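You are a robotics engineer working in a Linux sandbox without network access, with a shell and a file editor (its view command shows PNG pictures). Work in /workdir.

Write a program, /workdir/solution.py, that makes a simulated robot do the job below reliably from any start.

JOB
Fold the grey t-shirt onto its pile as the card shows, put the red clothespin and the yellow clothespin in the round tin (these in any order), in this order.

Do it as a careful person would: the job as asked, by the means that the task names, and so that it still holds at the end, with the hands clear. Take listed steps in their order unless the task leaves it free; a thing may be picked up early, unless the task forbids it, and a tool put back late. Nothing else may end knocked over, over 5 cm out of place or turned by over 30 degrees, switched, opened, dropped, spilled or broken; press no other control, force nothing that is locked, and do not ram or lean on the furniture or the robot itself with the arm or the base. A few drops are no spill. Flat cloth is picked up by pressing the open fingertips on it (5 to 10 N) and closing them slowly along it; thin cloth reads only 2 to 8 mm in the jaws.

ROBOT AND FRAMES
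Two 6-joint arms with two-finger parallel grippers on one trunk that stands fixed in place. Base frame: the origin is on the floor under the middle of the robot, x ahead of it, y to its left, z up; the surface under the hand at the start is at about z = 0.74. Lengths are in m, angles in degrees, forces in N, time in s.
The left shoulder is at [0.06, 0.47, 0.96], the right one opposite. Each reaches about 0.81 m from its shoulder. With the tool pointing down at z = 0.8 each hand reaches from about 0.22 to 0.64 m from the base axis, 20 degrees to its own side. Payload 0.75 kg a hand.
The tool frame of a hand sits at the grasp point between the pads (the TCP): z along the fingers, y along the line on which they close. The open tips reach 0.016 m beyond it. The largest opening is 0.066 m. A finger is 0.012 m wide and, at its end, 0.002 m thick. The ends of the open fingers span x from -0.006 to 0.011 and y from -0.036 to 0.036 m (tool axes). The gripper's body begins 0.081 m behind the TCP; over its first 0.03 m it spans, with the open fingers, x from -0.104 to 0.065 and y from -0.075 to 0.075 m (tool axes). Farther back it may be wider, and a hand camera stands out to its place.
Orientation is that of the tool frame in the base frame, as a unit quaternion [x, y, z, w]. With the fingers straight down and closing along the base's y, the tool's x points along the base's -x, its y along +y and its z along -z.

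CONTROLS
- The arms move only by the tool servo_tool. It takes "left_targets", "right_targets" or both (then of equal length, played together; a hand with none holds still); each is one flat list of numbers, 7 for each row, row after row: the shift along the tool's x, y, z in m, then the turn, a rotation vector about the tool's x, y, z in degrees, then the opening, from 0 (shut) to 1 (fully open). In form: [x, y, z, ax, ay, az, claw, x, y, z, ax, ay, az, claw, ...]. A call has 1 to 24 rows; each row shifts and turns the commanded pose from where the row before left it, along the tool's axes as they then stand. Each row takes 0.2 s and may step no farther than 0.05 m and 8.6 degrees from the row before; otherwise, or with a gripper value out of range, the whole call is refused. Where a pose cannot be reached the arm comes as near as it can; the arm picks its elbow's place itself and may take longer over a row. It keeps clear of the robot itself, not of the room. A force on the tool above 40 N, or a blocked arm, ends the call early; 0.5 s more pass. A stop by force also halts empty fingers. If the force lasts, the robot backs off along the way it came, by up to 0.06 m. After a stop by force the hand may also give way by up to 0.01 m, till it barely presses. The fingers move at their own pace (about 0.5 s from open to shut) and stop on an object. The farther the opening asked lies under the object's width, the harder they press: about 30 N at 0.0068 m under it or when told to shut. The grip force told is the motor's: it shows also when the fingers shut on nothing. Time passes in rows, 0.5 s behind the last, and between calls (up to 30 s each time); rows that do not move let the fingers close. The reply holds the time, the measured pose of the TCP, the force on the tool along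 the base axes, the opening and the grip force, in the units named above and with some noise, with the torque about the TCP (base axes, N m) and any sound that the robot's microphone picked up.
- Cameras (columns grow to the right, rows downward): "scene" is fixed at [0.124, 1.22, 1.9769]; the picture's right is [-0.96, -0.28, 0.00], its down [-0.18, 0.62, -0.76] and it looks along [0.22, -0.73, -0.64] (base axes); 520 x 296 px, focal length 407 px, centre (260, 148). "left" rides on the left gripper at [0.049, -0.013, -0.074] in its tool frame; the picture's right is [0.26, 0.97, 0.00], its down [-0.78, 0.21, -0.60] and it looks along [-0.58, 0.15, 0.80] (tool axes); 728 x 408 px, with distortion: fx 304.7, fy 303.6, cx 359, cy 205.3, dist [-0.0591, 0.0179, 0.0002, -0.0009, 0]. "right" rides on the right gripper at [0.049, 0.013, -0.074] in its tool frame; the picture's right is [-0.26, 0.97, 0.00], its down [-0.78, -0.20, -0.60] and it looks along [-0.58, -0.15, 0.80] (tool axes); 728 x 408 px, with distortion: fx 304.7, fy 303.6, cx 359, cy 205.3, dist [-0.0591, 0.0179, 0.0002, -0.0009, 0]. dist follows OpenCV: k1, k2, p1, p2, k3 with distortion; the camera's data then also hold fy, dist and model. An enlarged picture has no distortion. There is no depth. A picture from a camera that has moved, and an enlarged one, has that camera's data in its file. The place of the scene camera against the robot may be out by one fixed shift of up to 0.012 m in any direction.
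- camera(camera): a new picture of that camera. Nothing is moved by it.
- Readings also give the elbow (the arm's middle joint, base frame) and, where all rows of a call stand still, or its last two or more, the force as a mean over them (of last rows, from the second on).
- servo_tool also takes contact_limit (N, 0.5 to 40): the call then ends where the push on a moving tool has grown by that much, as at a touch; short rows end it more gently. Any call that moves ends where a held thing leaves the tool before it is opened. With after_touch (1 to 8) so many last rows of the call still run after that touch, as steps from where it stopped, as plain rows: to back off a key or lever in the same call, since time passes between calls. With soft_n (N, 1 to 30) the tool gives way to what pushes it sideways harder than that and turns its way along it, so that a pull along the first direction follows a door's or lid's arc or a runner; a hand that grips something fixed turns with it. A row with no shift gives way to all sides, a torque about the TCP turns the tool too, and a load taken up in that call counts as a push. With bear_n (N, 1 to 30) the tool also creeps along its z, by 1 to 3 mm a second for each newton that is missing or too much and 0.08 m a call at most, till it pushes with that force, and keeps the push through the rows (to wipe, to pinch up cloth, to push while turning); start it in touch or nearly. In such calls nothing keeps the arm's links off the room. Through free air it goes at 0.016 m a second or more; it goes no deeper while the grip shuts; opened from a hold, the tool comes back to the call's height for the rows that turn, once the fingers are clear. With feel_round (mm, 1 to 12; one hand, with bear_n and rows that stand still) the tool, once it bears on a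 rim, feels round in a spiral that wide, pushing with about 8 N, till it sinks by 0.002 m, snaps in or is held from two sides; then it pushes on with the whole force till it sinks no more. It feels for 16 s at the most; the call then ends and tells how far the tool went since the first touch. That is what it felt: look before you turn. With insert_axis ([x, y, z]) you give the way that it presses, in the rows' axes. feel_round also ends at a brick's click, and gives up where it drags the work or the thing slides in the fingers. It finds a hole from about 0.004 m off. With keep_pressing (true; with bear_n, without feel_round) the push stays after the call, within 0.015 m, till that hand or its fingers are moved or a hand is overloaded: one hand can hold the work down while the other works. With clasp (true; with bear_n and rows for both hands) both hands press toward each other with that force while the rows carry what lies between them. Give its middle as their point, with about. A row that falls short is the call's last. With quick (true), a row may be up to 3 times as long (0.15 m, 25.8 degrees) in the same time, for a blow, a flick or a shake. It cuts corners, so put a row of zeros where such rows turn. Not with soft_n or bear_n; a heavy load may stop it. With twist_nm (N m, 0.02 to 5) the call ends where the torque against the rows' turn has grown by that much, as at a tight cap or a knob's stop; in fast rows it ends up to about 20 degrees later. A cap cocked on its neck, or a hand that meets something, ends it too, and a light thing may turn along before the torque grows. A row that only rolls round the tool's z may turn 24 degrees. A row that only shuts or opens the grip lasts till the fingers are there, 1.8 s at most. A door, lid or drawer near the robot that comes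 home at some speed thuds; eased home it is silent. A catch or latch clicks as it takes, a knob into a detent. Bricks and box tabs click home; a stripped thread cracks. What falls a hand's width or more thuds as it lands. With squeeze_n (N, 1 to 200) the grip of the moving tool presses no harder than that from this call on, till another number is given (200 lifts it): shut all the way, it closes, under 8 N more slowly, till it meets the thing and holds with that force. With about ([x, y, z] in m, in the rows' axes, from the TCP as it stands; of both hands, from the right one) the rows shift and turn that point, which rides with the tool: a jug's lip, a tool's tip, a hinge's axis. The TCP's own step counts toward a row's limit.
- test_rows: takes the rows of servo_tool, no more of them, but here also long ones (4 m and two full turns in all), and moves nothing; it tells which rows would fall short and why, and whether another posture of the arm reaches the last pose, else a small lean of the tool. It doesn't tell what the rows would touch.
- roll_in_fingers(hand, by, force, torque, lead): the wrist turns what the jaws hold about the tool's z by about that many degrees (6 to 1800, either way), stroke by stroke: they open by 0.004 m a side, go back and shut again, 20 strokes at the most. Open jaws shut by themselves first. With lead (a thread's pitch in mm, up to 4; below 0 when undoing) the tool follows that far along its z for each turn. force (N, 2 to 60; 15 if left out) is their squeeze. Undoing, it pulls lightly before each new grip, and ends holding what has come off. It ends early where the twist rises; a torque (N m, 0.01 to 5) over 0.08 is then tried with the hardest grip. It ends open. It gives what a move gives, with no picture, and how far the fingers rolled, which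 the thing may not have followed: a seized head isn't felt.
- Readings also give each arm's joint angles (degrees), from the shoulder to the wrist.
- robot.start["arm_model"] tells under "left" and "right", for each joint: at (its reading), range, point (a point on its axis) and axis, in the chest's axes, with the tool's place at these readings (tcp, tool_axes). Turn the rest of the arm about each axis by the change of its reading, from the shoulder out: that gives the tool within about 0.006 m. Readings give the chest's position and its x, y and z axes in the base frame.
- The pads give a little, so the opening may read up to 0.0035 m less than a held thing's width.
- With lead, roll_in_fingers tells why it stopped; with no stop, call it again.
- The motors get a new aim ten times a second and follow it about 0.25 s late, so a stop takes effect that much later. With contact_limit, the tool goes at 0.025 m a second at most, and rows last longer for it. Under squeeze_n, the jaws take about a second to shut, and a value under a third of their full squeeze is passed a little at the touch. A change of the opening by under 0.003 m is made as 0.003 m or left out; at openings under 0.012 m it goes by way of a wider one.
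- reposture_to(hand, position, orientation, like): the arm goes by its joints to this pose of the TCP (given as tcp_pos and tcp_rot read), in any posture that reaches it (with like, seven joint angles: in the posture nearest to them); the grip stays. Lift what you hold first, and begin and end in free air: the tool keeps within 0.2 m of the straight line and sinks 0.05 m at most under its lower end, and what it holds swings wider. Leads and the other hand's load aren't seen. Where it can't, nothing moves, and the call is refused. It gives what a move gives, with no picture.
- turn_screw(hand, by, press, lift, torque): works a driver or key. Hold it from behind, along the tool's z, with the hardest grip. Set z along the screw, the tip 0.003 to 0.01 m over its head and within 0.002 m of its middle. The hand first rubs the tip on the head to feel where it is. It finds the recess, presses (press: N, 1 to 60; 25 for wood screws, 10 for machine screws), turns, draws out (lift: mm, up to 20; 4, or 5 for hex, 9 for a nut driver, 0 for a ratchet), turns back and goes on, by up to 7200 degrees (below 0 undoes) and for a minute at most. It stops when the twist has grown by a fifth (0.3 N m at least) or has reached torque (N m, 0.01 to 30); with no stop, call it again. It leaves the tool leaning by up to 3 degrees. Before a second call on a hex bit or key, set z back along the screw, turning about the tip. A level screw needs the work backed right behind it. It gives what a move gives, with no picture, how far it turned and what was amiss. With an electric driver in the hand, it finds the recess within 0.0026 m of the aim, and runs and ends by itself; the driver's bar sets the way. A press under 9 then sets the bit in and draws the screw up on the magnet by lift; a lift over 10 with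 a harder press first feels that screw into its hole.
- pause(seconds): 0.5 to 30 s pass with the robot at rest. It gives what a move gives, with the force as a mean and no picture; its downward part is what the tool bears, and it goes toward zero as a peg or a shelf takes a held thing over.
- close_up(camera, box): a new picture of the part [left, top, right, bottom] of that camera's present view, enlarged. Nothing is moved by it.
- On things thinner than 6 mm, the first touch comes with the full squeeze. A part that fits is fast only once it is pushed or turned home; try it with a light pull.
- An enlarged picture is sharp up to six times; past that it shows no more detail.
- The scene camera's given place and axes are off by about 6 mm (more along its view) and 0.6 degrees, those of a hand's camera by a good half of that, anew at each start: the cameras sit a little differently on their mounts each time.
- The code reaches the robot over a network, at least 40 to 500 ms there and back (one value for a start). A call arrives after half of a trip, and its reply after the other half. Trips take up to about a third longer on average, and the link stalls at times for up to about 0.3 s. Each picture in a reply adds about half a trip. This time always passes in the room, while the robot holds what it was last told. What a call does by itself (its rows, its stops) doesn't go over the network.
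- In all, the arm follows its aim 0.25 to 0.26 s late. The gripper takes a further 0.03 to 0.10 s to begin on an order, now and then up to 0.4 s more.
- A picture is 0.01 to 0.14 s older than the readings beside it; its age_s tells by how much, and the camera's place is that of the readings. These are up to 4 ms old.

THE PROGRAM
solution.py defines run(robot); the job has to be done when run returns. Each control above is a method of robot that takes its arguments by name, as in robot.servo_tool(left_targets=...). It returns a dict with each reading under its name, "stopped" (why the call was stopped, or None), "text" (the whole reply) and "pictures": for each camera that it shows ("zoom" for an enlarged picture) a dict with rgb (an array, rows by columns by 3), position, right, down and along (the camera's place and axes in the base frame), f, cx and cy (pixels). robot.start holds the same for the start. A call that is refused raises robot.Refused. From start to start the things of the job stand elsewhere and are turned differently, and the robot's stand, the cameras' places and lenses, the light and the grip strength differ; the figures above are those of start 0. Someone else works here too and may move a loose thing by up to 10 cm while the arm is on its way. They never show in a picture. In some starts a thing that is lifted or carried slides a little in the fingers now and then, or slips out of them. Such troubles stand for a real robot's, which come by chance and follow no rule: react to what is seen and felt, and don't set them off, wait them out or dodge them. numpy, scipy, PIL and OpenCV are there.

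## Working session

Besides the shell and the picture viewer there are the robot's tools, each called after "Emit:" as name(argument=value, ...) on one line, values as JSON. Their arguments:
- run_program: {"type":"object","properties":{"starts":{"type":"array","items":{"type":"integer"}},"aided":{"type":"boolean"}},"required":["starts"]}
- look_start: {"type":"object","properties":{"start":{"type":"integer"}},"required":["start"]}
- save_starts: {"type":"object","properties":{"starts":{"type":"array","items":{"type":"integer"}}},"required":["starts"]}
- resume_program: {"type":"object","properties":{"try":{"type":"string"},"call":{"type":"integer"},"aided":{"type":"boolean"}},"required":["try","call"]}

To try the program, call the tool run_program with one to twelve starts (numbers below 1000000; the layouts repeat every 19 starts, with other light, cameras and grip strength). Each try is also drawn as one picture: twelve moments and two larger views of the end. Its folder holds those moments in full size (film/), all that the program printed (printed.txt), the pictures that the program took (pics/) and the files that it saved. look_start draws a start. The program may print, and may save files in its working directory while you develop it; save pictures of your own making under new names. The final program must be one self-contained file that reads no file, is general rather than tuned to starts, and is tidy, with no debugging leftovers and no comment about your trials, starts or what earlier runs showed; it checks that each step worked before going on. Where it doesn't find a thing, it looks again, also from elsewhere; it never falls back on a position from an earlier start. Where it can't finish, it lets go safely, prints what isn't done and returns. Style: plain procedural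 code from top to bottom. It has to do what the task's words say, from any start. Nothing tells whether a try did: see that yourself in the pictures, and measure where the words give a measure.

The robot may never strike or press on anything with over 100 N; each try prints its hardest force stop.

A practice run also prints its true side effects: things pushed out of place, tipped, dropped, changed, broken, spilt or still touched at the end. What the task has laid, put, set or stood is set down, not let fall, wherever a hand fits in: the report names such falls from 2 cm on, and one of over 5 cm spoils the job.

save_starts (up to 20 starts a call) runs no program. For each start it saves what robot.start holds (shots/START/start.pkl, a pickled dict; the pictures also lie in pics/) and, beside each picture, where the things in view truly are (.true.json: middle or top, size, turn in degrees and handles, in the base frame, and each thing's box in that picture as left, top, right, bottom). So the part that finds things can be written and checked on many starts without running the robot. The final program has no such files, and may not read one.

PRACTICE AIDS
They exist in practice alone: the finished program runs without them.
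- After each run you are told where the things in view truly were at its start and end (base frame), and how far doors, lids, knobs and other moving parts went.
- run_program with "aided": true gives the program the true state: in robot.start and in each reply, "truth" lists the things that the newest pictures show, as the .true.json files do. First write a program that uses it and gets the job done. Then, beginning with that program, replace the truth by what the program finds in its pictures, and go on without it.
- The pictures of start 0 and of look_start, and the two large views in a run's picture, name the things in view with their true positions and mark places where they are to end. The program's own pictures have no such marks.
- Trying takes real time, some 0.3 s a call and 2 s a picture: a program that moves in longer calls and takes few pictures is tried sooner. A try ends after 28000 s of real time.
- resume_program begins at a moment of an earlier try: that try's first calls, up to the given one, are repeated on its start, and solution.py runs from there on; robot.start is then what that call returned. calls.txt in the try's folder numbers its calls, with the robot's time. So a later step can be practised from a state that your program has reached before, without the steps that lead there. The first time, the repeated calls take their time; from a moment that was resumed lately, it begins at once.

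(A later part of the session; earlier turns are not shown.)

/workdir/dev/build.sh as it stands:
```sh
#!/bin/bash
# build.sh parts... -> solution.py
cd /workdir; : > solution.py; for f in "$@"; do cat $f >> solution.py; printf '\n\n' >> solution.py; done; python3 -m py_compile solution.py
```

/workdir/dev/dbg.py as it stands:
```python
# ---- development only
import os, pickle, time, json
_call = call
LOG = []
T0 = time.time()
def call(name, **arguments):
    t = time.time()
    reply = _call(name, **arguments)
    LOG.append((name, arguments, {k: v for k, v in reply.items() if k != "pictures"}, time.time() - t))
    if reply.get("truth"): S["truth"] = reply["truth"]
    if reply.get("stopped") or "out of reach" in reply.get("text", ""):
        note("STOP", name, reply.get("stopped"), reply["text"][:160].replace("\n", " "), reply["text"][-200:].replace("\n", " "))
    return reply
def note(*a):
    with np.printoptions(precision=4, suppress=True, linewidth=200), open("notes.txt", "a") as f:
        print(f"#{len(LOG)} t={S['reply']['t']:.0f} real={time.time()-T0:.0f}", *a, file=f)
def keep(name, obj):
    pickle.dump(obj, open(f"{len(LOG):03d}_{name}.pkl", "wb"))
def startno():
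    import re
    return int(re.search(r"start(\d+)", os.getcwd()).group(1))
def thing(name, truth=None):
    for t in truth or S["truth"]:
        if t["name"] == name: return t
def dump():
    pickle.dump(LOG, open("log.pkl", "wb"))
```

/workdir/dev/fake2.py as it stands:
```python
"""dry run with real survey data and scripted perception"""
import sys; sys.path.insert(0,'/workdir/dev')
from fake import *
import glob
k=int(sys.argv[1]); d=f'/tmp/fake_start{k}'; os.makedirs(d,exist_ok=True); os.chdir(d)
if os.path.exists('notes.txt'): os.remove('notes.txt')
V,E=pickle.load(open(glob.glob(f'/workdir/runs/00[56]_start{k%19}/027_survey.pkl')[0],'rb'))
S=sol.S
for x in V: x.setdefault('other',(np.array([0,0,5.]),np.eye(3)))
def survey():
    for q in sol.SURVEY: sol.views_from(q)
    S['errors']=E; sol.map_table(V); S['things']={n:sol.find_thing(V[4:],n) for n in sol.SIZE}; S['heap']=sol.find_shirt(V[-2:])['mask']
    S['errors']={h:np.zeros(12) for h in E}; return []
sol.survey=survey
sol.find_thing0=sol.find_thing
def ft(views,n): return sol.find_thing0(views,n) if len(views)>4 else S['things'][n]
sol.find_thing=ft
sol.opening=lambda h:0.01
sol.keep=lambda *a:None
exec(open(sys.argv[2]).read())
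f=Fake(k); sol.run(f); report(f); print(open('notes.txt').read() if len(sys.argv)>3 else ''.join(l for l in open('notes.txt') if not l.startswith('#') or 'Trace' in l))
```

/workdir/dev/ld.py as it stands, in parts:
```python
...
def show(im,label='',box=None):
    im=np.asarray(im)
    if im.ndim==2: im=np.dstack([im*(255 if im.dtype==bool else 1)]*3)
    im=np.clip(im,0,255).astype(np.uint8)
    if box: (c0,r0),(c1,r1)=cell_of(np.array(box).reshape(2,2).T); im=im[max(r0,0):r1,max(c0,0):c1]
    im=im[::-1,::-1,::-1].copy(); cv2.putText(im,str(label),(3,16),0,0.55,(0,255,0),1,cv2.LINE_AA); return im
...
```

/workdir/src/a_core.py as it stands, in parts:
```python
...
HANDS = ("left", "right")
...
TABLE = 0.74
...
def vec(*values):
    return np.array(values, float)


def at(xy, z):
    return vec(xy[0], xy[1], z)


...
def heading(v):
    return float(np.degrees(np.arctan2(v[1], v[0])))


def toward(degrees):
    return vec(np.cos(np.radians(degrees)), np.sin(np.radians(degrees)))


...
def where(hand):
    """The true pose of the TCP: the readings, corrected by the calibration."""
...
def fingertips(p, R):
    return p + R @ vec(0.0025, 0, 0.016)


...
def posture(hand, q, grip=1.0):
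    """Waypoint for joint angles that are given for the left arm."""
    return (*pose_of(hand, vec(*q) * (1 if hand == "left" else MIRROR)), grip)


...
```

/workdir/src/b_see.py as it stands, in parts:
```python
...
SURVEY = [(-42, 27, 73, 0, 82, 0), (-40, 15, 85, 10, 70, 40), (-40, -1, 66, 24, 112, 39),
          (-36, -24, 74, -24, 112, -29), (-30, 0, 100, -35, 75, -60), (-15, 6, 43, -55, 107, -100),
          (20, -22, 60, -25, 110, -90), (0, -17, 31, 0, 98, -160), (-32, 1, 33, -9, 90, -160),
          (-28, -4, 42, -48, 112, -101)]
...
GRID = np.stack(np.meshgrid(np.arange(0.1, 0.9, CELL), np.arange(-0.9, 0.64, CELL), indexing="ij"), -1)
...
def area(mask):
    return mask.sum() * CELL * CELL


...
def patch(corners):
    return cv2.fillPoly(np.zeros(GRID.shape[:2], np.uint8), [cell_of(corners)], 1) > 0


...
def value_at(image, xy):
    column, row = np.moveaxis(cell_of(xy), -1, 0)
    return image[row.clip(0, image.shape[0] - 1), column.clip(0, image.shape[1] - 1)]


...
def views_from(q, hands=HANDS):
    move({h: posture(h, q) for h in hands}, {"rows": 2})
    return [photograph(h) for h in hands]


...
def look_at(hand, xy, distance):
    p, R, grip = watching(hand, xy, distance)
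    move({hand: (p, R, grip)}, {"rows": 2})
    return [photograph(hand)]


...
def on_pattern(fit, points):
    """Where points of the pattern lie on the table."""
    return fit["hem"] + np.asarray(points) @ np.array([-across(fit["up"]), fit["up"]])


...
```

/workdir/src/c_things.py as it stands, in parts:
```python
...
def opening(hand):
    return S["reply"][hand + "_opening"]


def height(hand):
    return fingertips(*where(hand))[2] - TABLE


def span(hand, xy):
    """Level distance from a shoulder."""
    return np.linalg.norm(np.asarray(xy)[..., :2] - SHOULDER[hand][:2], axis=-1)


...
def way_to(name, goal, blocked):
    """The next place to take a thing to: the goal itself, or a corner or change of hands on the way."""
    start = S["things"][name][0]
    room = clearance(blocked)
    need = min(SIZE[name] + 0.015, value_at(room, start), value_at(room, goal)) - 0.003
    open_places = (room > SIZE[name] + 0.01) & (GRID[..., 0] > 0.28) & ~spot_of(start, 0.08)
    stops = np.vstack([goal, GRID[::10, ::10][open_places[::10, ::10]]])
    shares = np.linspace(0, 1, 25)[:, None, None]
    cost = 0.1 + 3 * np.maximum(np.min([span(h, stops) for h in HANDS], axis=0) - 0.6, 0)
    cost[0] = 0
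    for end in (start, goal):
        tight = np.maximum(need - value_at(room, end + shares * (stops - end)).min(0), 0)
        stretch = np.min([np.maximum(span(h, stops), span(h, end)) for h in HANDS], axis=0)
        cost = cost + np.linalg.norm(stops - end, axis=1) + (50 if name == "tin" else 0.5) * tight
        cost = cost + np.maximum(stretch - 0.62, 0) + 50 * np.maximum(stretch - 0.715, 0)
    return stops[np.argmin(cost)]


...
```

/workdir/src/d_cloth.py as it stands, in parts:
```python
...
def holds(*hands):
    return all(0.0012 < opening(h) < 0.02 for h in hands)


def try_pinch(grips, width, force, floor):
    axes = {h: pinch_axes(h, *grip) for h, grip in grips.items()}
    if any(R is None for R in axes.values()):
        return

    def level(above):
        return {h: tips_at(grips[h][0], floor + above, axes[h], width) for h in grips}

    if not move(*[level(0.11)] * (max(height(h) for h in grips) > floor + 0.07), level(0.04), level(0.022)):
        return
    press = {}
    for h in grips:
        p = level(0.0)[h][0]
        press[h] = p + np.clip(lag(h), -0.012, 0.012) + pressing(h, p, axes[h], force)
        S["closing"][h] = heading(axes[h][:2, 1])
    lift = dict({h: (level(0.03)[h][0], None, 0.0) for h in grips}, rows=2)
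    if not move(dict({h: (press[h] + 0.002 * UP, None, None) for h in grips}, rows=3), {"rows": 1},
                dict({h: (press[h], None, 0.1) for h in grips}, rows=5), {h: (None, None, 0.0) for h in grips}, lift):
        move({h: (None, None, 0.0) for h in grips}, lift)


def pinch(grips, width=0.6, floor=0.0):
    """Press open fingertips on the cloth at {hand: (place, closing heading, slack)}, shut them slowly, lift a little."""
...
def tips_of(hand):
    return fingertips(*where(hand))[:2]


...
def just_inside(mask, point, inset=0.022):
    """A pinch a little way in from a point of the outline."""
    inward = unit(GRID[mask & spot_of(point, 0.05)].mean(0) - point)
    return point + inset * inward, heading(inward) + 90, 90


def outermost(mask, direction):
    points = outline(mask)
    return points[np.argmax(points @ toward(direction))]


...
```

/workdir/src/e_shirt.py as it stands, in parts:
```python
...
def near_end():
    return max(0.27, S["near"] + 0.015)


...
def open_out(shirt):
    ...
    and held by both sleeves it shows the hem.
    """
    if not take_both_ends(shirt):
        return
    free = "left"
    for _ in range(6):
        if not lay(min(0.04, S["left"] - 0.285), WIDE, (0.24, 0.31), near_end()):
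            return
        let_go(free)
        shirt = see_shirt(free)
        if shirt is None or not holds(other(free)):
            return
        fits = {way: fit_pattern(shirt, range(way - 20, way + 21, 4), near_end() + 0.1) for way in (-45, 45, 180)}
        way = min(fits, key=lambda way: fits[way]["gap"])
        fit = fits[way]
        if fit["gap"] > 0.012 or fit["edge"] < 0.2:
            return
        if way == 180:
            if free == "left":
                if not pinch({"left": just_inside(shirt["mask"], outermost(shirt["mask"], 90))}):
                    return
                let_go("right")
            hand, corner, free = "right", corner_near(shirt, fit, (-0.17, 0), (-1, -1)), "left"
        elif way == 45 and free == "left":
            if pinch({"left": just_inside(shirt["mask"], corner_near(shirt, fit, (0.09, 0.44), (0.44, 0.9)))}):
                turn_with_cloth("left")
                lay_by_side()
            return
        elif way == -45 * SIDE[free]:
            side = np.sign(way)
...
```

```bash
cd /workdir; python3 - <<'E'
s=open('src/c_things.py').read()
a=s.index("    cost = 0.1 + 3 * np.maximum"); b=s.index("    return stops[np.argmin(cost)]")
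s=s[:a]+'''    detour = np.arange(len(stops)) > 0
    cost = 0.1 * detour
    for end in (start, goal):
        tight = np.maximum(need - value_at(room, end + shares * (stops - end)).min(0), 0)
        stretch = np.min([np.maximum(span(h, stops), span(h, end)) + 0.1 * np.maximum(span(h, stops) - 0.6, 0) * detour
                          for h in HANDS], axis=0)
        cost = cost + np.linalg.norm(stops - end, axis=1) + (50 if name == "tin" else 0.5) * tight
        cost = cost + 2 * np.maximum(stretch - 0.6, 0) * np.where(detour, 1.5, 1) + 50 * np.maximum(stretch - 0.715, 0)
'''+s[b:]
open('src/c_things.py','w').write(s)
s=open('src/d_cloth.py').read()
s=s.replace('''    if not move(*[level(0.11)] * (max(height(h) for h in grips) > floor + 0.07), level(0.04), level(0.022)):
        return
''','''    way = [level(0.11)] if max(height(h) for h in grips) > floor + 0.07 else []
    if not move(*way, level(0.04), level(0.022)):
        return
''')
open('src/d_cloth.py','w').write(s)
s=open('src/e_shirt.py').read()
s=s.replace('''        let_go(free)
        shirt = see_shirt(free)
''','''        end = tips_of(free)
        let_go(free)
        shirt = see_shirt(free)
''')
s=s.replace('''pinch({"left": just_inside(shirt["mask"], outermost(shirt["mask"], 90))}):
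                    return
                let_go("right")''','''pinch({"left": (end + vec(0.008, -0.008), 0, 90)}):
                    return
                let_go("right")''')
open('src/e_shirt.py','w').write(s)
E
cat > dev/wrap.py <<'E'
# ---- development wrappers
LIMIT = 4500
_call2 = call
def call(name, **a):
    if time.time() - T0 > LIMIT and not S.get("over"):
        S["over"] = 1; raise RuntimeError("time")
    return _call2(name, **a)
def tr(tag=""):
    t = [t for t in S.get("truth") or [] if t["name"] == "grey t-shirt"]
    if t: note(tag, {k: v for k, v in t[0].items() if k not in ("name", "box")})
def snap(tag, centre=(0.45, 0.0, 0.85), r=0.42):
    c = S["robot"].start["pictures"].get("scene") or S.get("scene")
    if c is None: c = call("camera", camera="scene")["pictures"]["scene"]
    S["scene"] = c
    d = (vec(*centre) - c["position"]) @ np.array([c["right"], c["down"], c["along"]]).T
    u, v, s = c["cx"] + c["f"] * d[0] / d[2], c["cy"] + c["f"] * d[1] / d[2], c["f"] * r / d[2]
    H, W = c["rgb"].shape[:2]
    box = [int(max(u - s, 0)), int(max(v - 0.75 * s, 0)), int(min(u + s, W)), int(min(v + 0.75 * s, H))]
    try:
        im = call("close_up", camera="scene", box=box)["pictures"]["zoom"]["rgb"]
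        cv2.imwrite(f"{len(LOG):03d}_{tag}.jpg", im[..., ::-1])
    except S["robot"].Refused as e: note("snap refused", e)
def state(): return {k: v for k, v in S.items() if k not in ("robot", "reply", "scene")}
_find_shirt = find_shirt
def find_shirt(views, *a, **k):
    if "things" in S: keep("see", (views, state())); tr("see")
    return _find_shirt(views, *a, **k)
def logged(name, show=lambda r: r, after=None):
    f = globals()[name]
    def g(*a, **k):
        note(">", name)
        r = f(*a, **k)
        note("<", name, show(r))
        if after: after()
        return r
    globals()[name] = g
_fit = fit_pattern
def fit_pattern(*a):
    f = _fit(*a); note("fit", round(heading(f["up"])), f["hem"], "gap", round(f["gap"], 4), "edge", round(f["edge"], 2), "print", round(area(a[0]["print"]), 4)); return f
_try = try_pinch
def try_pinch(grips, *a):
    t = time.time(); _try(grips, *a)
    note("pinch", a, "real", round(time.time() - t), [(h, g[0], round(S["closing"].get(h, 0)), "lean", round(np.degrees(np.arccos(min(1, -where(h)[1][2, 2])))), "op", opening(h), S["reply"][h + "_grasp_force"], "tips", fingertips(*where(h))) for h, g in grips.items()])
_move = move
def move(*way, **k):
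    ok = _move(*way, **k)
    held = [h for h in HANDS if holds(h) and h in S["closing"] and S.get("snaps")]
    if held and any(h in w for w in way for h in held) and max(height(h) for h in held) > 0.15:
        p = np.mean([fingertips(*where(h)) for h in held], axis=0)
        snap("hang", (p[0], p[1], (p[2] + TABLE) / 2), 0.42 if len(held) > 1 else 0.28)
    return ok
_let_go = let_go
def let_go(*hands):
    if hands and S.get("snaps") == 2:
        p = np.mean([fingertips(*where(h)) for h in hands], axis=0); snap("release", p + (0.04, 0, 0), 0.3)
        note("release at", [fingertips(*where(h)) for h in hands], [opening(h) for h in hands])
    _let_go(*hands)
def see_pile():
    views = [v for q in (SURVEY[6], SURVEY[7]) for v in views_from(q, ["right"])] + look_at("right", S["pile"]["middle"], 0.45)
    keep("pile", (views, state())); tr("pile"); snap("pile", at(S["pile"]["middle"], 0.78), 0.2)
def setsnaps(n): return lambda: S.update(snaps=n)
for n in ("take_both_ends", "open_out", "lay_over", "near_fold", "fold_far_side", "fold_hem", "box_of", "bring", "put_in_tin", "is_in_tin", "fold_shirt"): logged(n)
logged("put_on_pile", after=see_pile)
logged("clear_work_area", lambda r: S["things"], after=setsnaps(1))
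_near = fold_near_side
def fold_near_side(*a):
    S["snaps"] = 2; note("> fold_near_side"); r = _near(*a); note("< fold_near_side", r); return r
_run = run
def run(robot):
    try:
        variant(startno()); _run(robot)
    except Exception:
        import traceback
        note(traceback.format_exc()); print("EXC")
    finally:
        dump()
E
cat > dev/var1.py <<'E'
def variant(k):
    globals()["WIDE"] = (0.5, 0.53)[k % 2]
E
cat > dev/fk3.py <<'E'
step=[0]
def shirt_of(mask,pr=False):
    return {'mask':mask,'print':mask if pr else mask&False,'chart':{'seen':np.ones_like(mask)}}
def pat(collar,hem,x0): return sol.patch(sol.on_pattern({'hem':np.array(hem),'up':sol.toward(collar)},sol.PATTERN))&(sol.GRID[...,0]>x0)
def see_shirt(*hands,aside=None):
    sol.move({**{h: sol.posture(h, sol.OVERVIEW) for h in hands}, **({aside: sol.posture(aside, sol.ASIDE)} if aside else {})}, {"rows": 1})
    e=sol.near_end(); m=min(.04,S['left']-.285); xc,yc=S['spot']; P=lambda *p:sol.patch(np.array(p))
    if aside: return shirt_of(P((.33,.08),(.5,-.2),(.55,0)))
    seq=[lambda:shirt_of(S['heap']),lambda:shirt_of(P((.4,.01),(.5,-.3),(.35,-.3))),
         lambda:shirt_of(pat(-45,(e-.19,m+.17),e)),lambda:shirt_of(pat(180,(e+.24,m),e)),lambda:shirt_of(pat(45,(e-.19,m-.17),e)),
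         lambda:shirt_of(pat(100,(e+.15,yc-.18),e),True),lambda:shirt_of(pat(90,(xc,yc-.228),xc-.104)),
         lambda:shirt_of(pat(90,(xc,yc-.228),xc-.104)&(sol.GRID[...,0]<xc+.104)),lambda:shirt_of(P((xc-.1,-.2),(xc+.1,-.2),(xc+.1,yc),(xc-.1,yc))),
         lambda:shirt_of(P((xc-.1,yc-.23),(xc+.1,yc-.23),(xc+.1,yc),(xc-.1,yc)))]
    step[0]+=1; return seq[step[0]-1]()
sol.see_shirt=see_shirt
sol.snap=lambda *a:None
sol.opening=lambda h:min(f.op[h],0.066) if f.op[h]>0 else 0.008
sol.is_in_tin=lambda p:True
E
dev/build.sh src/[a-f]_*.py dev/dbg.py dev/wrap.py dev/var1.py; python3 dev/fake2.py 0 /workdir/dev/fk3.py v | cut -c1-260
```

```text
sim time 374.79999999999995 rows 1338 least gap 0.276 at row 0 largest joint step 30.8
#30 t=27 real=4 see {'centre': [0.518, -0.031, 0.766], 'corners': [[0.475, -0.158, 0.77], [0.638, -0.042, 0.743], [0.562, 0.112, 0.748], [0.391, -0.016, 0.745]], 'top_z': 0.82, 'own_corners': [[0.459, -0.032, 0.746], [0.501, 0.002, 0.742], [0.515, -0.066, 0.74
#30 t=27 real=4 > clear_work_area
#30 t=27 real=4 > bring
#41 t=50 real=4 < bring True
#41 t=50 real=4 > bring
#51 t=69 real=4 < bring True
#53 t=72 real=4 > bring
#63 t=85 real=4 < bring True
#63 t=85 real=4 < clear_work_area {'tin': (array([0.61, 0.45]), 0.0), 'red': (array([0.3 , 0.46]), -108.06866680189113), 'yellow': (array([0.41, 0.45]), 94.69377536249472)}
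#63 t=85 real=4 > fold_shirt
#64 t=89 real=4 fit 88 [0.112  0.3981] gap 0.0441 edge 0.74 print 0.0
#64 t=89 real=4 > open_out
#64 t=89 real=4 > take_both_ends
#66 t=97 real=4 pinch (0.6, 6.0, 0.0) real 0 [('left', array([0.5533, 0.0888]), 11, 'lean', 15, 'op', 0.008, 0.1, 'tips', array([0.5533, 0.0888, 0.77  ]))]
#73 t=118 real=4 pinch (0.6, 6.0, 0.0) real 0 [('right', array([0.347 , 0.0661]), -169, 'lean', 9, 'op', 0.008, 0.1, 'tips', array([0.347 , 0.0661, 0.77  ]))]
#78 t=135 real=4 pinch (0.6, 6.0, 0.0) real 0 [('left', array([ 0.4017, -0.0119]), 4, 'lean', 3, 'op', 0.008, 0.1, 'tips', array([ 0.4017, -0.0119,  0.77  ]))]
#78 t=135 real=4 < take_both_ends True
#82 t=149 real=4 fit -45 [0.0774 0.2106] gap 0.0016 edge 0.47 print 0.0
#82 t=149 real=4 fit 41 [ 0.0624 -0.0869] gap 0.0165 edge 0.47 print 0.0
#82 t=149 real=4 fit 168 [0.461  0.0002] gap 0.0129 edge 0.47 print 0.0
#84 t=156 real=4 pinch (0.6, 6.0, 0.0) real 0 [('left', array([0.4673, 0.1617]), 131, 'lean', 0, 'op', 0.008, 0.1, 'tips', array([0.4673, 0.1617, 0.77  ]))]
#89 t=172 real=4 fit -37 [0.1003 0.1864] gap 0.013 edge 0.62 print 0.0
#89 t=172 real=4 fit 37 [ 0.1003 -0.1064] gap 0.0129 edge 0.62 print 0.0
#89 t=172 real=4 fit 180 [0.506 0.036] gap 0.0009 edge 0.62 print 0.0
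#91 t=179 real=4 pinch (0.6, 6.0, 0.0) real 0 [('right', array([ 0.4944, -0.1145]), 45, 'lean', 0, 'op', 0.008, 0.1, 'tips', array([ 0.4944, -0.1145,  0.77  ]))]
#95 t=191 real=4 fit -37 [0.0523 0.1464] gap 0.0165 edge 0.47 print 0.0
#95 t=191 real=4 fit 45 [ 0.0774 -0.1266] gap 0.0016 edge 0.47 print 0.0
#95 t=191 real=5 fit -164 [0.4531 0.0794] gap 0.0134 edge 0.47 print 0.0
#97 t=198 real=5 pinch (0.6, 6.0, 0.0) real 0 [('left', array([0.4337, 0.1135]), 113, 'lean', 0, 'op', 0.008, 0.1, 'tips', array([0.4337, 0.1135, 0.77  ]))]
#100 t=208 real=5 < open_out None
#101 t=211 real=5 fit 100 [ 0.4199 -0.1385] gap 0.0015 edge 0.84 print 0.1348
#101 t=211 real=5 > fold_near_side
#104 t=221 real=5 pinch (0.6, 6.0, 0.0) real 0 [('left', array([0.4479, 0.2848]), 10, 'lean', 0, 'op', 0.008, 0.1, 'tips', array([0.4479, 0.2848, 0.77  ])), ('right', array([ 0.5166, -0.1052]), -170, 'lean', 0, 'op', 0.008, 0.1, 'tips', array([ 0.5166, -0.1052
#106 t=228 real=5 release at [array([0.285, 0.226, 0.755]), array([ 0.285, -0.17 ,  0.755])] [0.008, 0.008]
#107 t=230 real=5 < fold_near_side True
#108 t=236 real=5 fit 90 [ 0.368 -0.19 ] gap 0.0006 edge 0.91 print 0.0
#108 t=236 real=5 > near_fold
#108 t=236 real=5 < near_fold [[ 0.266 -0.19 ]
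 [ 0.266  0.24 ]]
#108 t=236 real=5 > fold_far_side
#111 t=245 real=5 pinch (0.6, 6.0, 0.0) real 0 [('left', array([0.6101, 0.1202]), 75, 'lean', 21, 'op', 0.008, 0.1, 'tips', array([0.6101, 0.1202, 0.77  ])), ('right', array([ 0.5244, -0.1725]), -180, 'lean', 0, 'op', 0.008, 0.1, 'tips', array([ 0.5244, -0.172
#112 t=249 real=5 release at [array([0.3379, 0.1202, 0.76  ]), array([ 0.4236, -0.1725,  0.76  ])] [0.008, 0.008]
#113 t=251 real=5 < fold_far_side True
#114 t=256 real=5 > fold_hem
#114 t=256 real=5 > box_of
#114 t=256 real=5 < box_of {'middle': array([0.369, 0.04 ]), 'up': array([0., 1.]), 'length': np.float64(0.45599999999999996), 'width': np.float64(0.20599999999999996), 'full': np.float64(0.9956991977819549)}
#116 t=263 real=5 pinch (0.6, 6.0, 0.0) real 0 [('right', array([ 0.369, -0.172]), 90, 'lean', 0, 'op', 0.008, 0.1, 'tips', array([ 0.369, -0.172,  0.77 ]))]
#119 t=270 real=5 release at [array([ 0.37 , -0.005,  0.765])] [0.008]
#120 t=272 real=5 < fold_hem True
#121 t=275 real=5 > put_on_pile
#121 t=275 real=5 > box_of
#121 t=275 real=5 < box_of {'middle': array([ 0.37 , -0.075]), 'up': array([0., 1.]), 'length': np.float64(0.2300000000000001), 'width': np.float64(0.19999999999999996), 'full': np.float64(1.018782716943104)}
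#123 t=282 real=5 pinch (0.75, 6.0, 0.003) real 0 [('right', array([ 0.37 , -0.173]), 90, 'lean', 0, 'op', 0.008, 0.1, 'tips', array([ 0.37 , -0.173,  0.773]))]
#127 t=294 real=5 release at [array([ 0.313 , -0.4778,  0.797 ])] [0.008]
#128 t=296 real=5 < put_on_pile True
#135 t=312 real=5 pile {'centre': [0.518, -0.031, 0.766], 'corners': [[0.475, -0.158, 0.77], [0.638, -0.042, 0.743], [0.562, 0.112, 0.748], [0.391, -0.016, 0.745]], 'top_z': 0.82, 'own_corners': [[0.459, -0.032, 0.746], [0.501, 0.002, 0.742], [0.515, -0.066, 0
#135 t=312 real=5 < fold_shirt True
#135 t=312 real=5 > bring
#145 t=328 real=5 < bring True
#145 t=328 real=5 > put_in_tin
#158 t=351 real=5 < put_in_tin True
#158 t=351 real=5 > put_in_tin
#171 t=374 real=5 < put_in_tin True
```

```bash
cd /workdir; nproc; for k in $(seq 0 18); do (echo "$k $(python3 dev/fake2.py $k /workdir/dev/fk3.py v 2>&1 | grep -E 'sim time|!!!|False|Error|EXC|The ' | cut -c1-170| tr '\n' '|')") & [ $((k%4)) = 3 ] && wait; done; wait
```

```text
2
2 sim time 435.1999999999999 rows 1544 least gap 0.291 at row 5 largest joint step 30.8|
0 sim time 374.79999999999995 rows 1338 least gap 0.276 at row 0 largest joint step 30.8|
3 sim time 398.1999999999998 rows 1463 least gap 0.291 at row 5 largest joint step 30.1|
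1 sim time 436.79999999999995 rows 1552 least gap 0.291 at row 5 largest joint step 30.1|
4 sim time 431.99999999999983 rows 1572 least gap 0.291 at row 5 largest joint step 31.3|
5 sim time 486.39999999999986 rows 1768 least gap 0.291 at row 5 largest joint step 30.1|
6 sim time 353.00000000000006 rows 1261 least gap 0.291 at row 5 largest joint step 30.8|
7 sim time 429.19999999999993 rows 1526 least gap 0.28 at row 0 largest joint step 30.1|
9 sim time 360.9999999999999 rows 1301 least gap 0.261 at row 0 largest joint step 30.1|
11 sim time 445.2 rows 1614 least gap 0.291 at row 5 largest joint step 30.9|
8 sim time 433.40000000000003 rows 1551 least gap 0.236 at row 0 largest joint step 30.8|
10 sim time 421.59999999999974 rows 1528 least gap 0.232 at row 452 largest joint step 30.2|
14 sim time 402.7999999999998 rows 1454 least gap 0.291 at row 5 largest joint step 29.8|
13 sim time 354.59999999999997 rows 1269 least gap 0.291 at row 5 largest joint step 30.1|
12 sim time 348.99999999999994 rows 1241 least gap 0.272 at row 0 largest joint step 30.8|
15 sim time 348.19999999999993 rows 1225 least gap 0.291 at row 5 largest joint step 30.1|
18 sim time 350.5999999999999 rows 1245 least gap 0.291 at row 5 largest joint step 30.8|
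16 sim time 355.6 rows 1274 least gap 0.275 at row 0 largest joint step 30.8|
17 sim time 407.5999999999999 rows 1474 least gap 0.291 at row 5 largest joint step 30.1|
```

```bash
cd /workdir; sed -i 's/^LIMIT = 4500/LIMIT = 4200/' dev/wrap.py; dev/build.sh src/[a-f]_*.py dev/dbg.py dev/wrap.py dev/var1.py
```

```text
(no output)
```

Emit:
run_program(starts=[0,1,2,4,5,8,10,11,14,15,17,18], aided=true)

```text
start 0: the program ran to its end; ended at 424 s after 182 calls; force stops 2, the hardest at 66 N; side effects: none; picture: runs/009_start0/film.png
truly, at the start (base frame, m): grey t-shirt middle [0.518, -0.031, 0.766], its own corners (two of the hem, then the upper outer ends) [[0.459, -0.032, 0.746], [0.501, 0.002, 0.742], [0.515, -0.066, 0.741], [0.571, 0.105, 0.747]], the middle of its top edge [0.57, -0.011, 0.742], 20% lying open; red clothespin middle [0.389, 0.09, 0.745], turned 71.0 degrees; tin top [0.56, 0.301, 0.744], turned -118.0 degrees; yellow clothespin middle [0.484, 0.137, 0.745], turned -85.0 degrees; round tin middle [0.56, 0.301, 0.765], turned -118.0 degrees
truly, at the end (base frame, m): grey t-shirt middle [0.383, 0.073, 0.746], its own corners (two of the hem, then the upper outer ends) [[0.543, -0.154, 0.742], [0.3, -0.191, 0.757], [0.449, 0.176, 0.753], [0.573, 0.238, 0.742]], the middle of its top edge [0.297, 0.271, 0.742], 68% lying open; red clothespin middle [0.303, 0.458, 0.745], turned 70.0 degrees; tin top [0.612, 0.449, 0.744], turned -119.0 degrees; yellow clothespin middle [0.411, 0.449, 0.745], turned -85.0 degrees; folded grey t-shirt middle [0.415, -0.487, 0.75], turned -97.0 degrees; folded grey t-shirt middle [0.418, -0.486, 0.771], turned -95.0 degrees; round tin middle [0.612, 0.449, 0.765],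 turned -119.0 degrees
EXC

start 1: the program ran to its end; ended at 399 s after 178 calls; force stops 1, the hardest at 46 N; side effects: wt tee is still touched; picture: runs/009_start1/film.png
truly, at the start (base frame, m): grey t-shirt middle [0.507, -0.268, 0.766], its own corners (two of the hem, then the upper outer ends) [[0.451, -0.288, 0.746], [0.48, -0.243, 0.742], [0.515, -0.303, 0.741], [0.515, -0.123, 0.747]], the middle of its top edge [0.55, -0.233, 0.742], 21% lying open; red clothespin middle [0.358, 0.089, 0.745], turned -84.0 degrees; tin top [0.548, 0.172, 0.744], turned -76.0 degrees; yellow clothespin middle [0.259, 0.157, 0.745], turned 145.0 degrees; round tin middle [0.548, 0.172, 0.765], turned -76.0 degrees
truly, at the end (base frame, m): grey t-shirt middle [0.395, -0.099, 0.763], its own corners (two of the hem, then the upper outer ends) [[0.472, -0.059, 0.742], [0.418, -0.138, 0.741], [0.346, -0.093, 0.741], [0.336, 0.024, 0.762]], the middle of its top edge [0.452, -0.06, 0.742], 24% lying open; red clothespin middle [0.391, -0.409, 0.745], turned -94.0 degrees; tin top [0.702, 0.33, 0.744], turned -75.0 degrees; yellow clothespin middle [0.281, -0.409, 0.745], turned 144.0 degrees
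EXC

start 2: the program ran to its end; ended at 417 s after 177 calls; force stops 1, the hardest at 53 N; side effects: wt tee is still touched; picture: runs/009_start2/film.png
truly, at the start (base frame, m): grey t-shirt middle [0.495, -0.274, 0.766], its own corners (two of the hem, then the upper outer ends) [[0.436, -0.276, 0.746], [0.477, -0.242, 0.742], [0.492, -0.309, 0.741], [0.547, -0.138, 0.747]], the middle of its top edge [0.547, -0.253, 0.742], 21% lying open; red clothespin middle [0.245, 0.158, 0.745], turned -81.0 degrees; tin top [0.387, 0.241, 0.744], turned -25.0 degrees; yellow clothespin middle [0.369, -0.013, 0.745], turned 39.0 degrees; round tin middle [0.387, 0.241, 0.765], turned -25.0 degrees
truly, at the end (base frame, m): grey t-shirt middle [0.357, -0.003, 0.747], its own corners (two of the hem, then the upper outer ends) [[0.269, 0.309, 0.766], [0.449, 0.061, 0.741], [0.266, -0.217, 0.746], [0.582, 0.08, 0.751]], the middle of its top edge [0.442, -0.17, 0.742], 60% lying open; red clothespin middle [0.285, -0.41, 0.745], turned -52.0 degrees; tin top [0.702, 0.327, 0.744], turned -25.0 degrees; yellow clothespin middle [0.391, -0.427, 0.745], turned 39.0 degrees; round tin middle [0.702, 0.327, 0.765], turned -25.0 degrees
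EXC

start 4: the program ran to its end; ended at 433 s after 189 calls; force stops 0; side effects: wt tee is still touched; picture: runs/009_start4/film.png
truly, at the start (base frame, m): grey t-shirt middle [0.553, -0.329, 0.766], its own corners (two of the hem, then the upper outer ends) [[0.497, -0.352, 0.746], [0.524, -0.305, 0.742], [0.562, -0.363, 0.741], [0.552, -0.183, 0.747]], the middle of its top edge [0.593, -0.291, 0.742], 20% lying open; red clothespin middle [0.349, 0.113, 0.745], turned 78.0 degrees; tin top [0.525, 0.018, 0.744], turned -124.0 degrees; yellow clothespin middle [0.42, -0.115, 0.745], turned -172.0 degrees; round tin middle [0.525, 0.018, 0.765], turned -124.0 degrees
truly, at the end (base frame, m): grey t-shirt middle [0.378, -0.331, 0.881], its own corners (two of the hem, then the upper outer ends) [[0.366, -0.39, 0.764], [0.344, -0.193, 0.742], [0.362, -0.277, 0.741], [0.432, -0.367, 0.973]], the middle of its top edge [0.444, -0.388, 0.918], 13% lying open; red clothespin middle [0.59, -0.534, 0.745], turned 78.0 degrees; tin top [0.388, -0.459, 0.744], turned -121.0 degrees; yellow clothespin middle [0.731, -0.384, 0.745], turned 174.0 degrees; round tin middle [0.388, -0.459, 0.765], turned -121.0 degrees
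EXC

start 5: the program ran to its end; ended at 559 s after 226 calls; force stops 2, the hardest at 48 N; side effects: none; picture: runs/009_start5/film.png
truly, at the start (base frame, m): grey t-shirt middle [0.393, -0.339, 0.766], its own corners (two of the hem, then the upper outer ends) [[0.349, -0.379, 0.746], [0.358, -0.326, 0.742], [0.414, -0.367, 0.741], [0.342, -0.202, 0.747]], the middle of its top edge [0.418, -0.289, 0.742], 20% lying open; red clothespin middle [0.3, 0.171, 0.745], turned -67.0 degrees; tin top [0.541, 0.054, 0.744], turned -85.0 degrees; yellow clothespin middle [0.284, 0.062, 0.745], turned 93.0 degrees; round tin middle [0.541, 0.054, 0.765], turned -85.0 degrees; folded grey t-shirt middle [0.435, -0.629, 0.771], turned -100.0 degrees; folded grey t-shirt middle [0.433, -0.632, 0.75], turned -102.0 degrees
truly, at the end (base frame, m): grey t-shirt middle [0.384, 0.074, 0.747], its own corners (two of the hem, then the upper outer ends) [[0.512, -0.155, 0.742], [0.286, -0.179, 0.745], [0.439, 0.172, 0.752], [0.555, 0.203, 0.741]], the middle of its top edge [0.304, 0.27, 0.742], 67% lying open; red clothespin middle [0.276, -0.807, 0.745], turned -67.0 degrees; tin top [0.46, -0.023, 0.748], turned -85.0 degrees; yellow clothespin middle [0.568, -0.81, 0.745], turned 18.0 degrees
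The shirt is not folded onto its pile.
EXC

start 8: the program ran to its end; ended at 467 s after 197 calls; force stops 1, the hardest at 40 N; side effects: wt tee is still touched; picture: runs/009_start8/film.png
truly, at the start (base frame, m): grey t-shirt middle [0.418, -0.226, 0.766], its own corners (two of the hem, then the upper outer ends) [[0.362, -0.248, 0.746], [0.389, -0.202, 0.742], [0.427, -0.26, 0.741], [0.418, -0.08, 0.747]], the middle of its top edge [0.458, -0.189, 0.742], 20% lying open; red clothespin middle [0.341, 0.11, 0.745], turned 111.0 degrees; tin top [0.547, 0.176, 0.744], turned 56.0 degrees; yellow clothespin middle [0.283, 0.031, 0.745], turned 107.0 degrees; round tin middle [0.547, 0.176, 0.765], turned 56.0 degrees
truly, at the end (base frame, m): grey t-shirt middle [0.284, 0.017, 0.751], its own corners (two of the hem, then the upper outer ends) [[0.298, 0.236, 0.763], [0.306, 0.083, 0.77], [0.281, -0.184, 0.754], [0.263, 0.231, 0.747]], the middle of its top edge [0.165, -0.016, 0.725], 42% lying open; red clothespin middle [0.291, -0.352, 0.745], turned 84.0 degrees; tin top [0.7, 0.335, 0.744], turned 55.0 degrees; folded grey t-shirt middle [0.392, -0.554, 0.75], turned -90.0 degrees; round tin middle [0.7, 0.335, 0.765], turned 55.0 degrees; folded grey t-shirt middle [0.395, -0.558, 0.771], turned -88.0 degrees
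EXC

start 10: the program ran to its end; ended at 459 s after 184 calls; force stops 1, the hardest at 46 N; side effects: wt tee is still touched; picture: runs/009_start10/film.png
truly, at the start (base frame, m): grey t-shirt middle [0.441, -0.359, 0.766], its own corners (two of the hem, then the upper outer ends) [[0.382, -0.37, 0.746], [0.418, -0.329, 0.742], [0.444, -0.394, 0.741], [0.47, -0.216, 0.747]], the middle of its top edge [0.488, -0.33, 0.742], 20% lying open; red clothespin middle [0.387, -0.061, 0.745], turned -148.0 degrees; tin top [0.518, 0.034, 0.744], turned -67.0 degrees; yellow clothespin middle [0.267, 0.029, 0.745], turned 36.0 degrees; round tin middle [0.518, 0.034, 0.765], turned -67.0 degrees
truly, at the end (base frame, m): grey t-shirt middle [0.71, 0.096, 1.045], its own corners (two of the hem, then the upper outer ends) [[0.7, -0.101, 0.911], [0.724, -0.147, 1.125], [0.76, 0.211, 1.049], [0.661, 0.208, 0.866]], the middle of its top edge [0.734, 0.276, 1.116], 19% lying open; red clothespin middle [0.545, -0.494, 0.745], turned -148.0 degrees; tin top [0.282, -0.472, 0.744], turned -60.0 degrees; yellow clothespin middle [0.665, -0.352, 0.745], turned 156.0 degrees; mug middle [0.83, 0.19, 0.787], turned -90.0 degrees
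EXC

start 11: the program ran to its end; ended at 401 s after 167 calls; force stops 2, the hardest at 47 N; side effects: wt tee is still touched; picture: runs/009_start11/film.png
truly, at the start (base frame, m): grey t-shirt middle [0.633, -0.266, 0.766], its own corners (two of the hem, then the upper outer ends) [[0.584, -0.3, 0.746], [0.6, -0.249, 0.742], [0.65, -0.297, 0.741], [0.602, -0.123, 0.747]], the middle of its top edge [0.665, -0.22, 0.742], 20% lying open; red clothespin middle [0.403, 0.067, 0.745], turned 99.0 degrees; yellow clothespin middle [0.305, 0.034, 0.745], turned -60.0 degrees; folded grey t-shirt middle [0.492, -0.518, 0.771], turned -72.0 degrees; folded grey t-shirt middle [0.49, -0.509, 0.75], turned -75.0 degrees; round tin middle [0.675, 0.164, 0.765], turned -56.0 degrees
truly, at the end (base frame, m): grey t-shirt middle [0.357, 0.022, 0.749], its own corners (two of the hem, then the upper outer ends) [[0.441, -0.267, 0.751], [0.377, -0.118, 0.75], [0.349, 0.198, 0.741], [0.588, 0.033, 0.75]], the middle of its top edge [0.383, 0.229, 0.742], 62% lying open; red clothespin middle [0.336, -0.362, 0.745], turned 86.0 degrees; tin top [0.714, 0.332, 0.744], turned -49.0 degrees; yellow clothespin middle [0.328, -0.741, 0.745], turned -60.0 degrees; folded grey t-shirt middle [0.49, -0.509, 0.75], turned -75.0 degrees; folded grey t-shirt middle [0.492, -0.518, 0.771], turned -72.0 degrees; round tin middle [0.714, 0.332, 0.765], turned -49.0 degrees
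EXC

start 14: the program ran to its end; ended at 405 s after 178 calls; force stops 1, the hardest at 44 N; side effects: none; picture: runs/009_start14/film.png
truly, at the start (base frame, m): grey t-shirt middle [0.493, -0.238, 0.766], its own corners (two of the hem, then the upper outer ends) [[0.441, -0.265, 0.746], [0.463, -0.216, 0.742], [0.506, -0.27, 0.741], [0.479, -0.092, 0.747]], the middle of its top edge [0.53, -0.196, 0.742], 20% lying open; red clothespin middle [0.516, -0.043, 0.745], turned -165.0 degrees; tin top [0.666, 0.17, 0.744], turned -109.0 degrees; yellow clothespin middle [0.482, 0.118, 0.745], turned 2.0 degrees; folded grey t-shirt middle [0.464, -0.576, 0.771], turned -84.0 degrees; folded grey t-shirt middle [0.465, -0.569, 0.75], turned -87.0 degrees; round tin middle [0.666, 0.17, 0.765], turned -109.0 degrees
truly, at the end (base frame, m): grey t-shirt middle [0.387, 0.093, 0.753], its own corners (two of the hem, then the upper outer ends) [[0.348, 0.136, 0.767], [0.324, -0.159, 0.742], [0.481, 0.134, 0.769], [0.58, 0.179, 0.763]], the middle of its top edge [0.334, 0.247, 0.743], 35% lying open; red clothespin middle [0.599, -0.369, 0.745], turned -180.0 degrees; tin top [0.725, 0.331, 0.744], turned -111.0 degrees; yellow clothespin middle [0.617, 0.348, 0.745], turned 3.0 degrees
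EXC

start 15: the program ran to its end; ended at 411 s after 165 calls; force stops 0; side effects: wt tee is still touched; picture: runs/009_start15/film.png
truly, at the start (base frame, m): grey t-shirt middle [0.487, -0.145, 0.766], its own corners (two of the hem, then the upper outer ends) [[0.446, -0.188, 0.746], [0.452, -0.134, 0.742], [0.51, -0.171, 0.741], [0.428, -0.011, 0.747]], the middle of its top edge [0.509, -0.094, 0.742], 20% lying open; red clothespin middle [0.473, 0.084, 0.745], turned -177.0 degrees; tin top [0.494, 0.266, 0.744], turned -67.0 degrees; yellow clothespin middle [0.316, 0.286, 0.745], turned -157.0 degrees; round tin middle [0.494, 0.266, 0.765], turned -67.0 degrees
truly, at the end (base frame, m): grey t-shirt middle [0.403, -0.262, 0.83], its own corners (two of the hem, then the upper outer ends) [[0.397, -0.239, 0.75], [0.493, -0.063, 0.742], [0.37, -0.14, 0.742], [0.413, -0.317, 1.028]], the middle of its top edge [0.456, -0.274, 0.831], 23% lying open; red clothespin middle [0.463, 0.445, 0.745], turned -176.0 degrees; tin top [0.648, 0.425, 0.744], turned -66.0 degrees; yellow clothespin middle [0.353, 0.444, 0.745], turned -157.0 degrees; folded grey t-shirt middle [0.397, -0.569, 0.771], turned -98.0 degrees; folded grey t-shirt middle [0.395, -0.572, 0.75], turned -101.0 degrees; folding card middle [0.726, -0.458, 0.873], turned -81.0 degrees
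EXC

start 17: the program ran to its end; ended at 446 s after 185 calls; force stops 1, the hardest at 47 N; side effects: wt tee is still touched; picture: runs/009_start17/film.png
truly, at the start (base frame, m): grey t-shirt middle [0.563, -0.229, 0.766], its own corners (two of the hem, then the upper outer ends) [[0.52, -0.27, 0.746], [0.528, -0.217, 0.742], [0.584, -0.257, 0.741], [0.509, -0.093, 0.747]], the middle of its top edge [0.587, -0.179, 0.742], 20% lying open; red clothespin middle [0.32, 0.215, 0.745], turned 141.0 degrees; tin top [0.497, 0.018, 0.744], turned 15.0 degrees; yellow clothespin middle [0.349, -0.084, 0.745], turned 28.0 degrees; round tin middle [0.497, 0.018, 0.765], turned 15.0 degrees
truly, at the end (base frame, m): grey t-shirt middle [0.303, -0.026, 0.753], its own corners (two of the hem, then the upper outer ends) [[0.488, -0.089, 0.75], [0.298, -0.209, 0.757], [0.371, -0.012, 0.741], [0.369, 0.122, 0.751]], the middle of its top edge [0.339, 0.078, 0.762], 35% lying open; red clothespin middle [0.736, 0.302, 0.745], turned -23.0 degrees; tin top [0.305, -0.395, 0.744], turned 16.0 degrees; yellow clothespin middle [0.481, -0.396, 0.745], turned 29.0 degrees
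EXC

start 18: the program ran to its end; ended at 472 s after 194 calls; force stops 5, the hardest at 51 N; side effects: none; picture: runs/009_start18/film.png
truly, at the start (base frame, m): grey t-shirt middle [0.493, -0.131, 0.766], its own corners (two of the hem, then the upper outer ends) [[0.446, -0.168, 0.746], [0.459, -0.116, 0.742], [0.511, -0.16, 0.741], [0.451, 0.009, 0.747]], the middle of its top edge [0.521, -0.083, 0.742], 20% lying open; red clothespin middle [0.358, 0.235, 0.745], turned 57.0 degrees; tin top [0.57, 0.186, 0.744], turned -69.0 degrees; yellow clothespin middle [0.416, 0.139, 0.745], turned -12.0 degrees; round tin middle [0.57, 0.186, 0.765], turned -69.0 degrees
truly, at the end (base frame, m): grey t-shirt middle [0.374, 0.075, 0.746], its own corners (two of the hem, then the upper outer ends) [[0.542, -0.152, 0.742], [0.268, -0.184, 0.748], [0.409, 0.156, 0.751], [0.544, 0.214, 0.741]], the middle of its top edge [0.327, 0.288, 0.742], 72% lying open; red clothespin middle [0.375, 0.449, 0.745], turned 56.0 degrees; tin top [0.653, 0.424, 0.744], turned -70.0 degrees; yellow clothespin middle [0.272, 0.45, 0.745], turned -14.0 degrees; folded grey t-shirt middle [0.402, -0.575, 0.75], turned -110.0 degrees; folded grey t-shirt middle [0.404, -0.579, 0.771], turned -108.0 degrees; round tin middle [0.653, 0.424, 0.765], turned -70.0 degrees
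EXC
```

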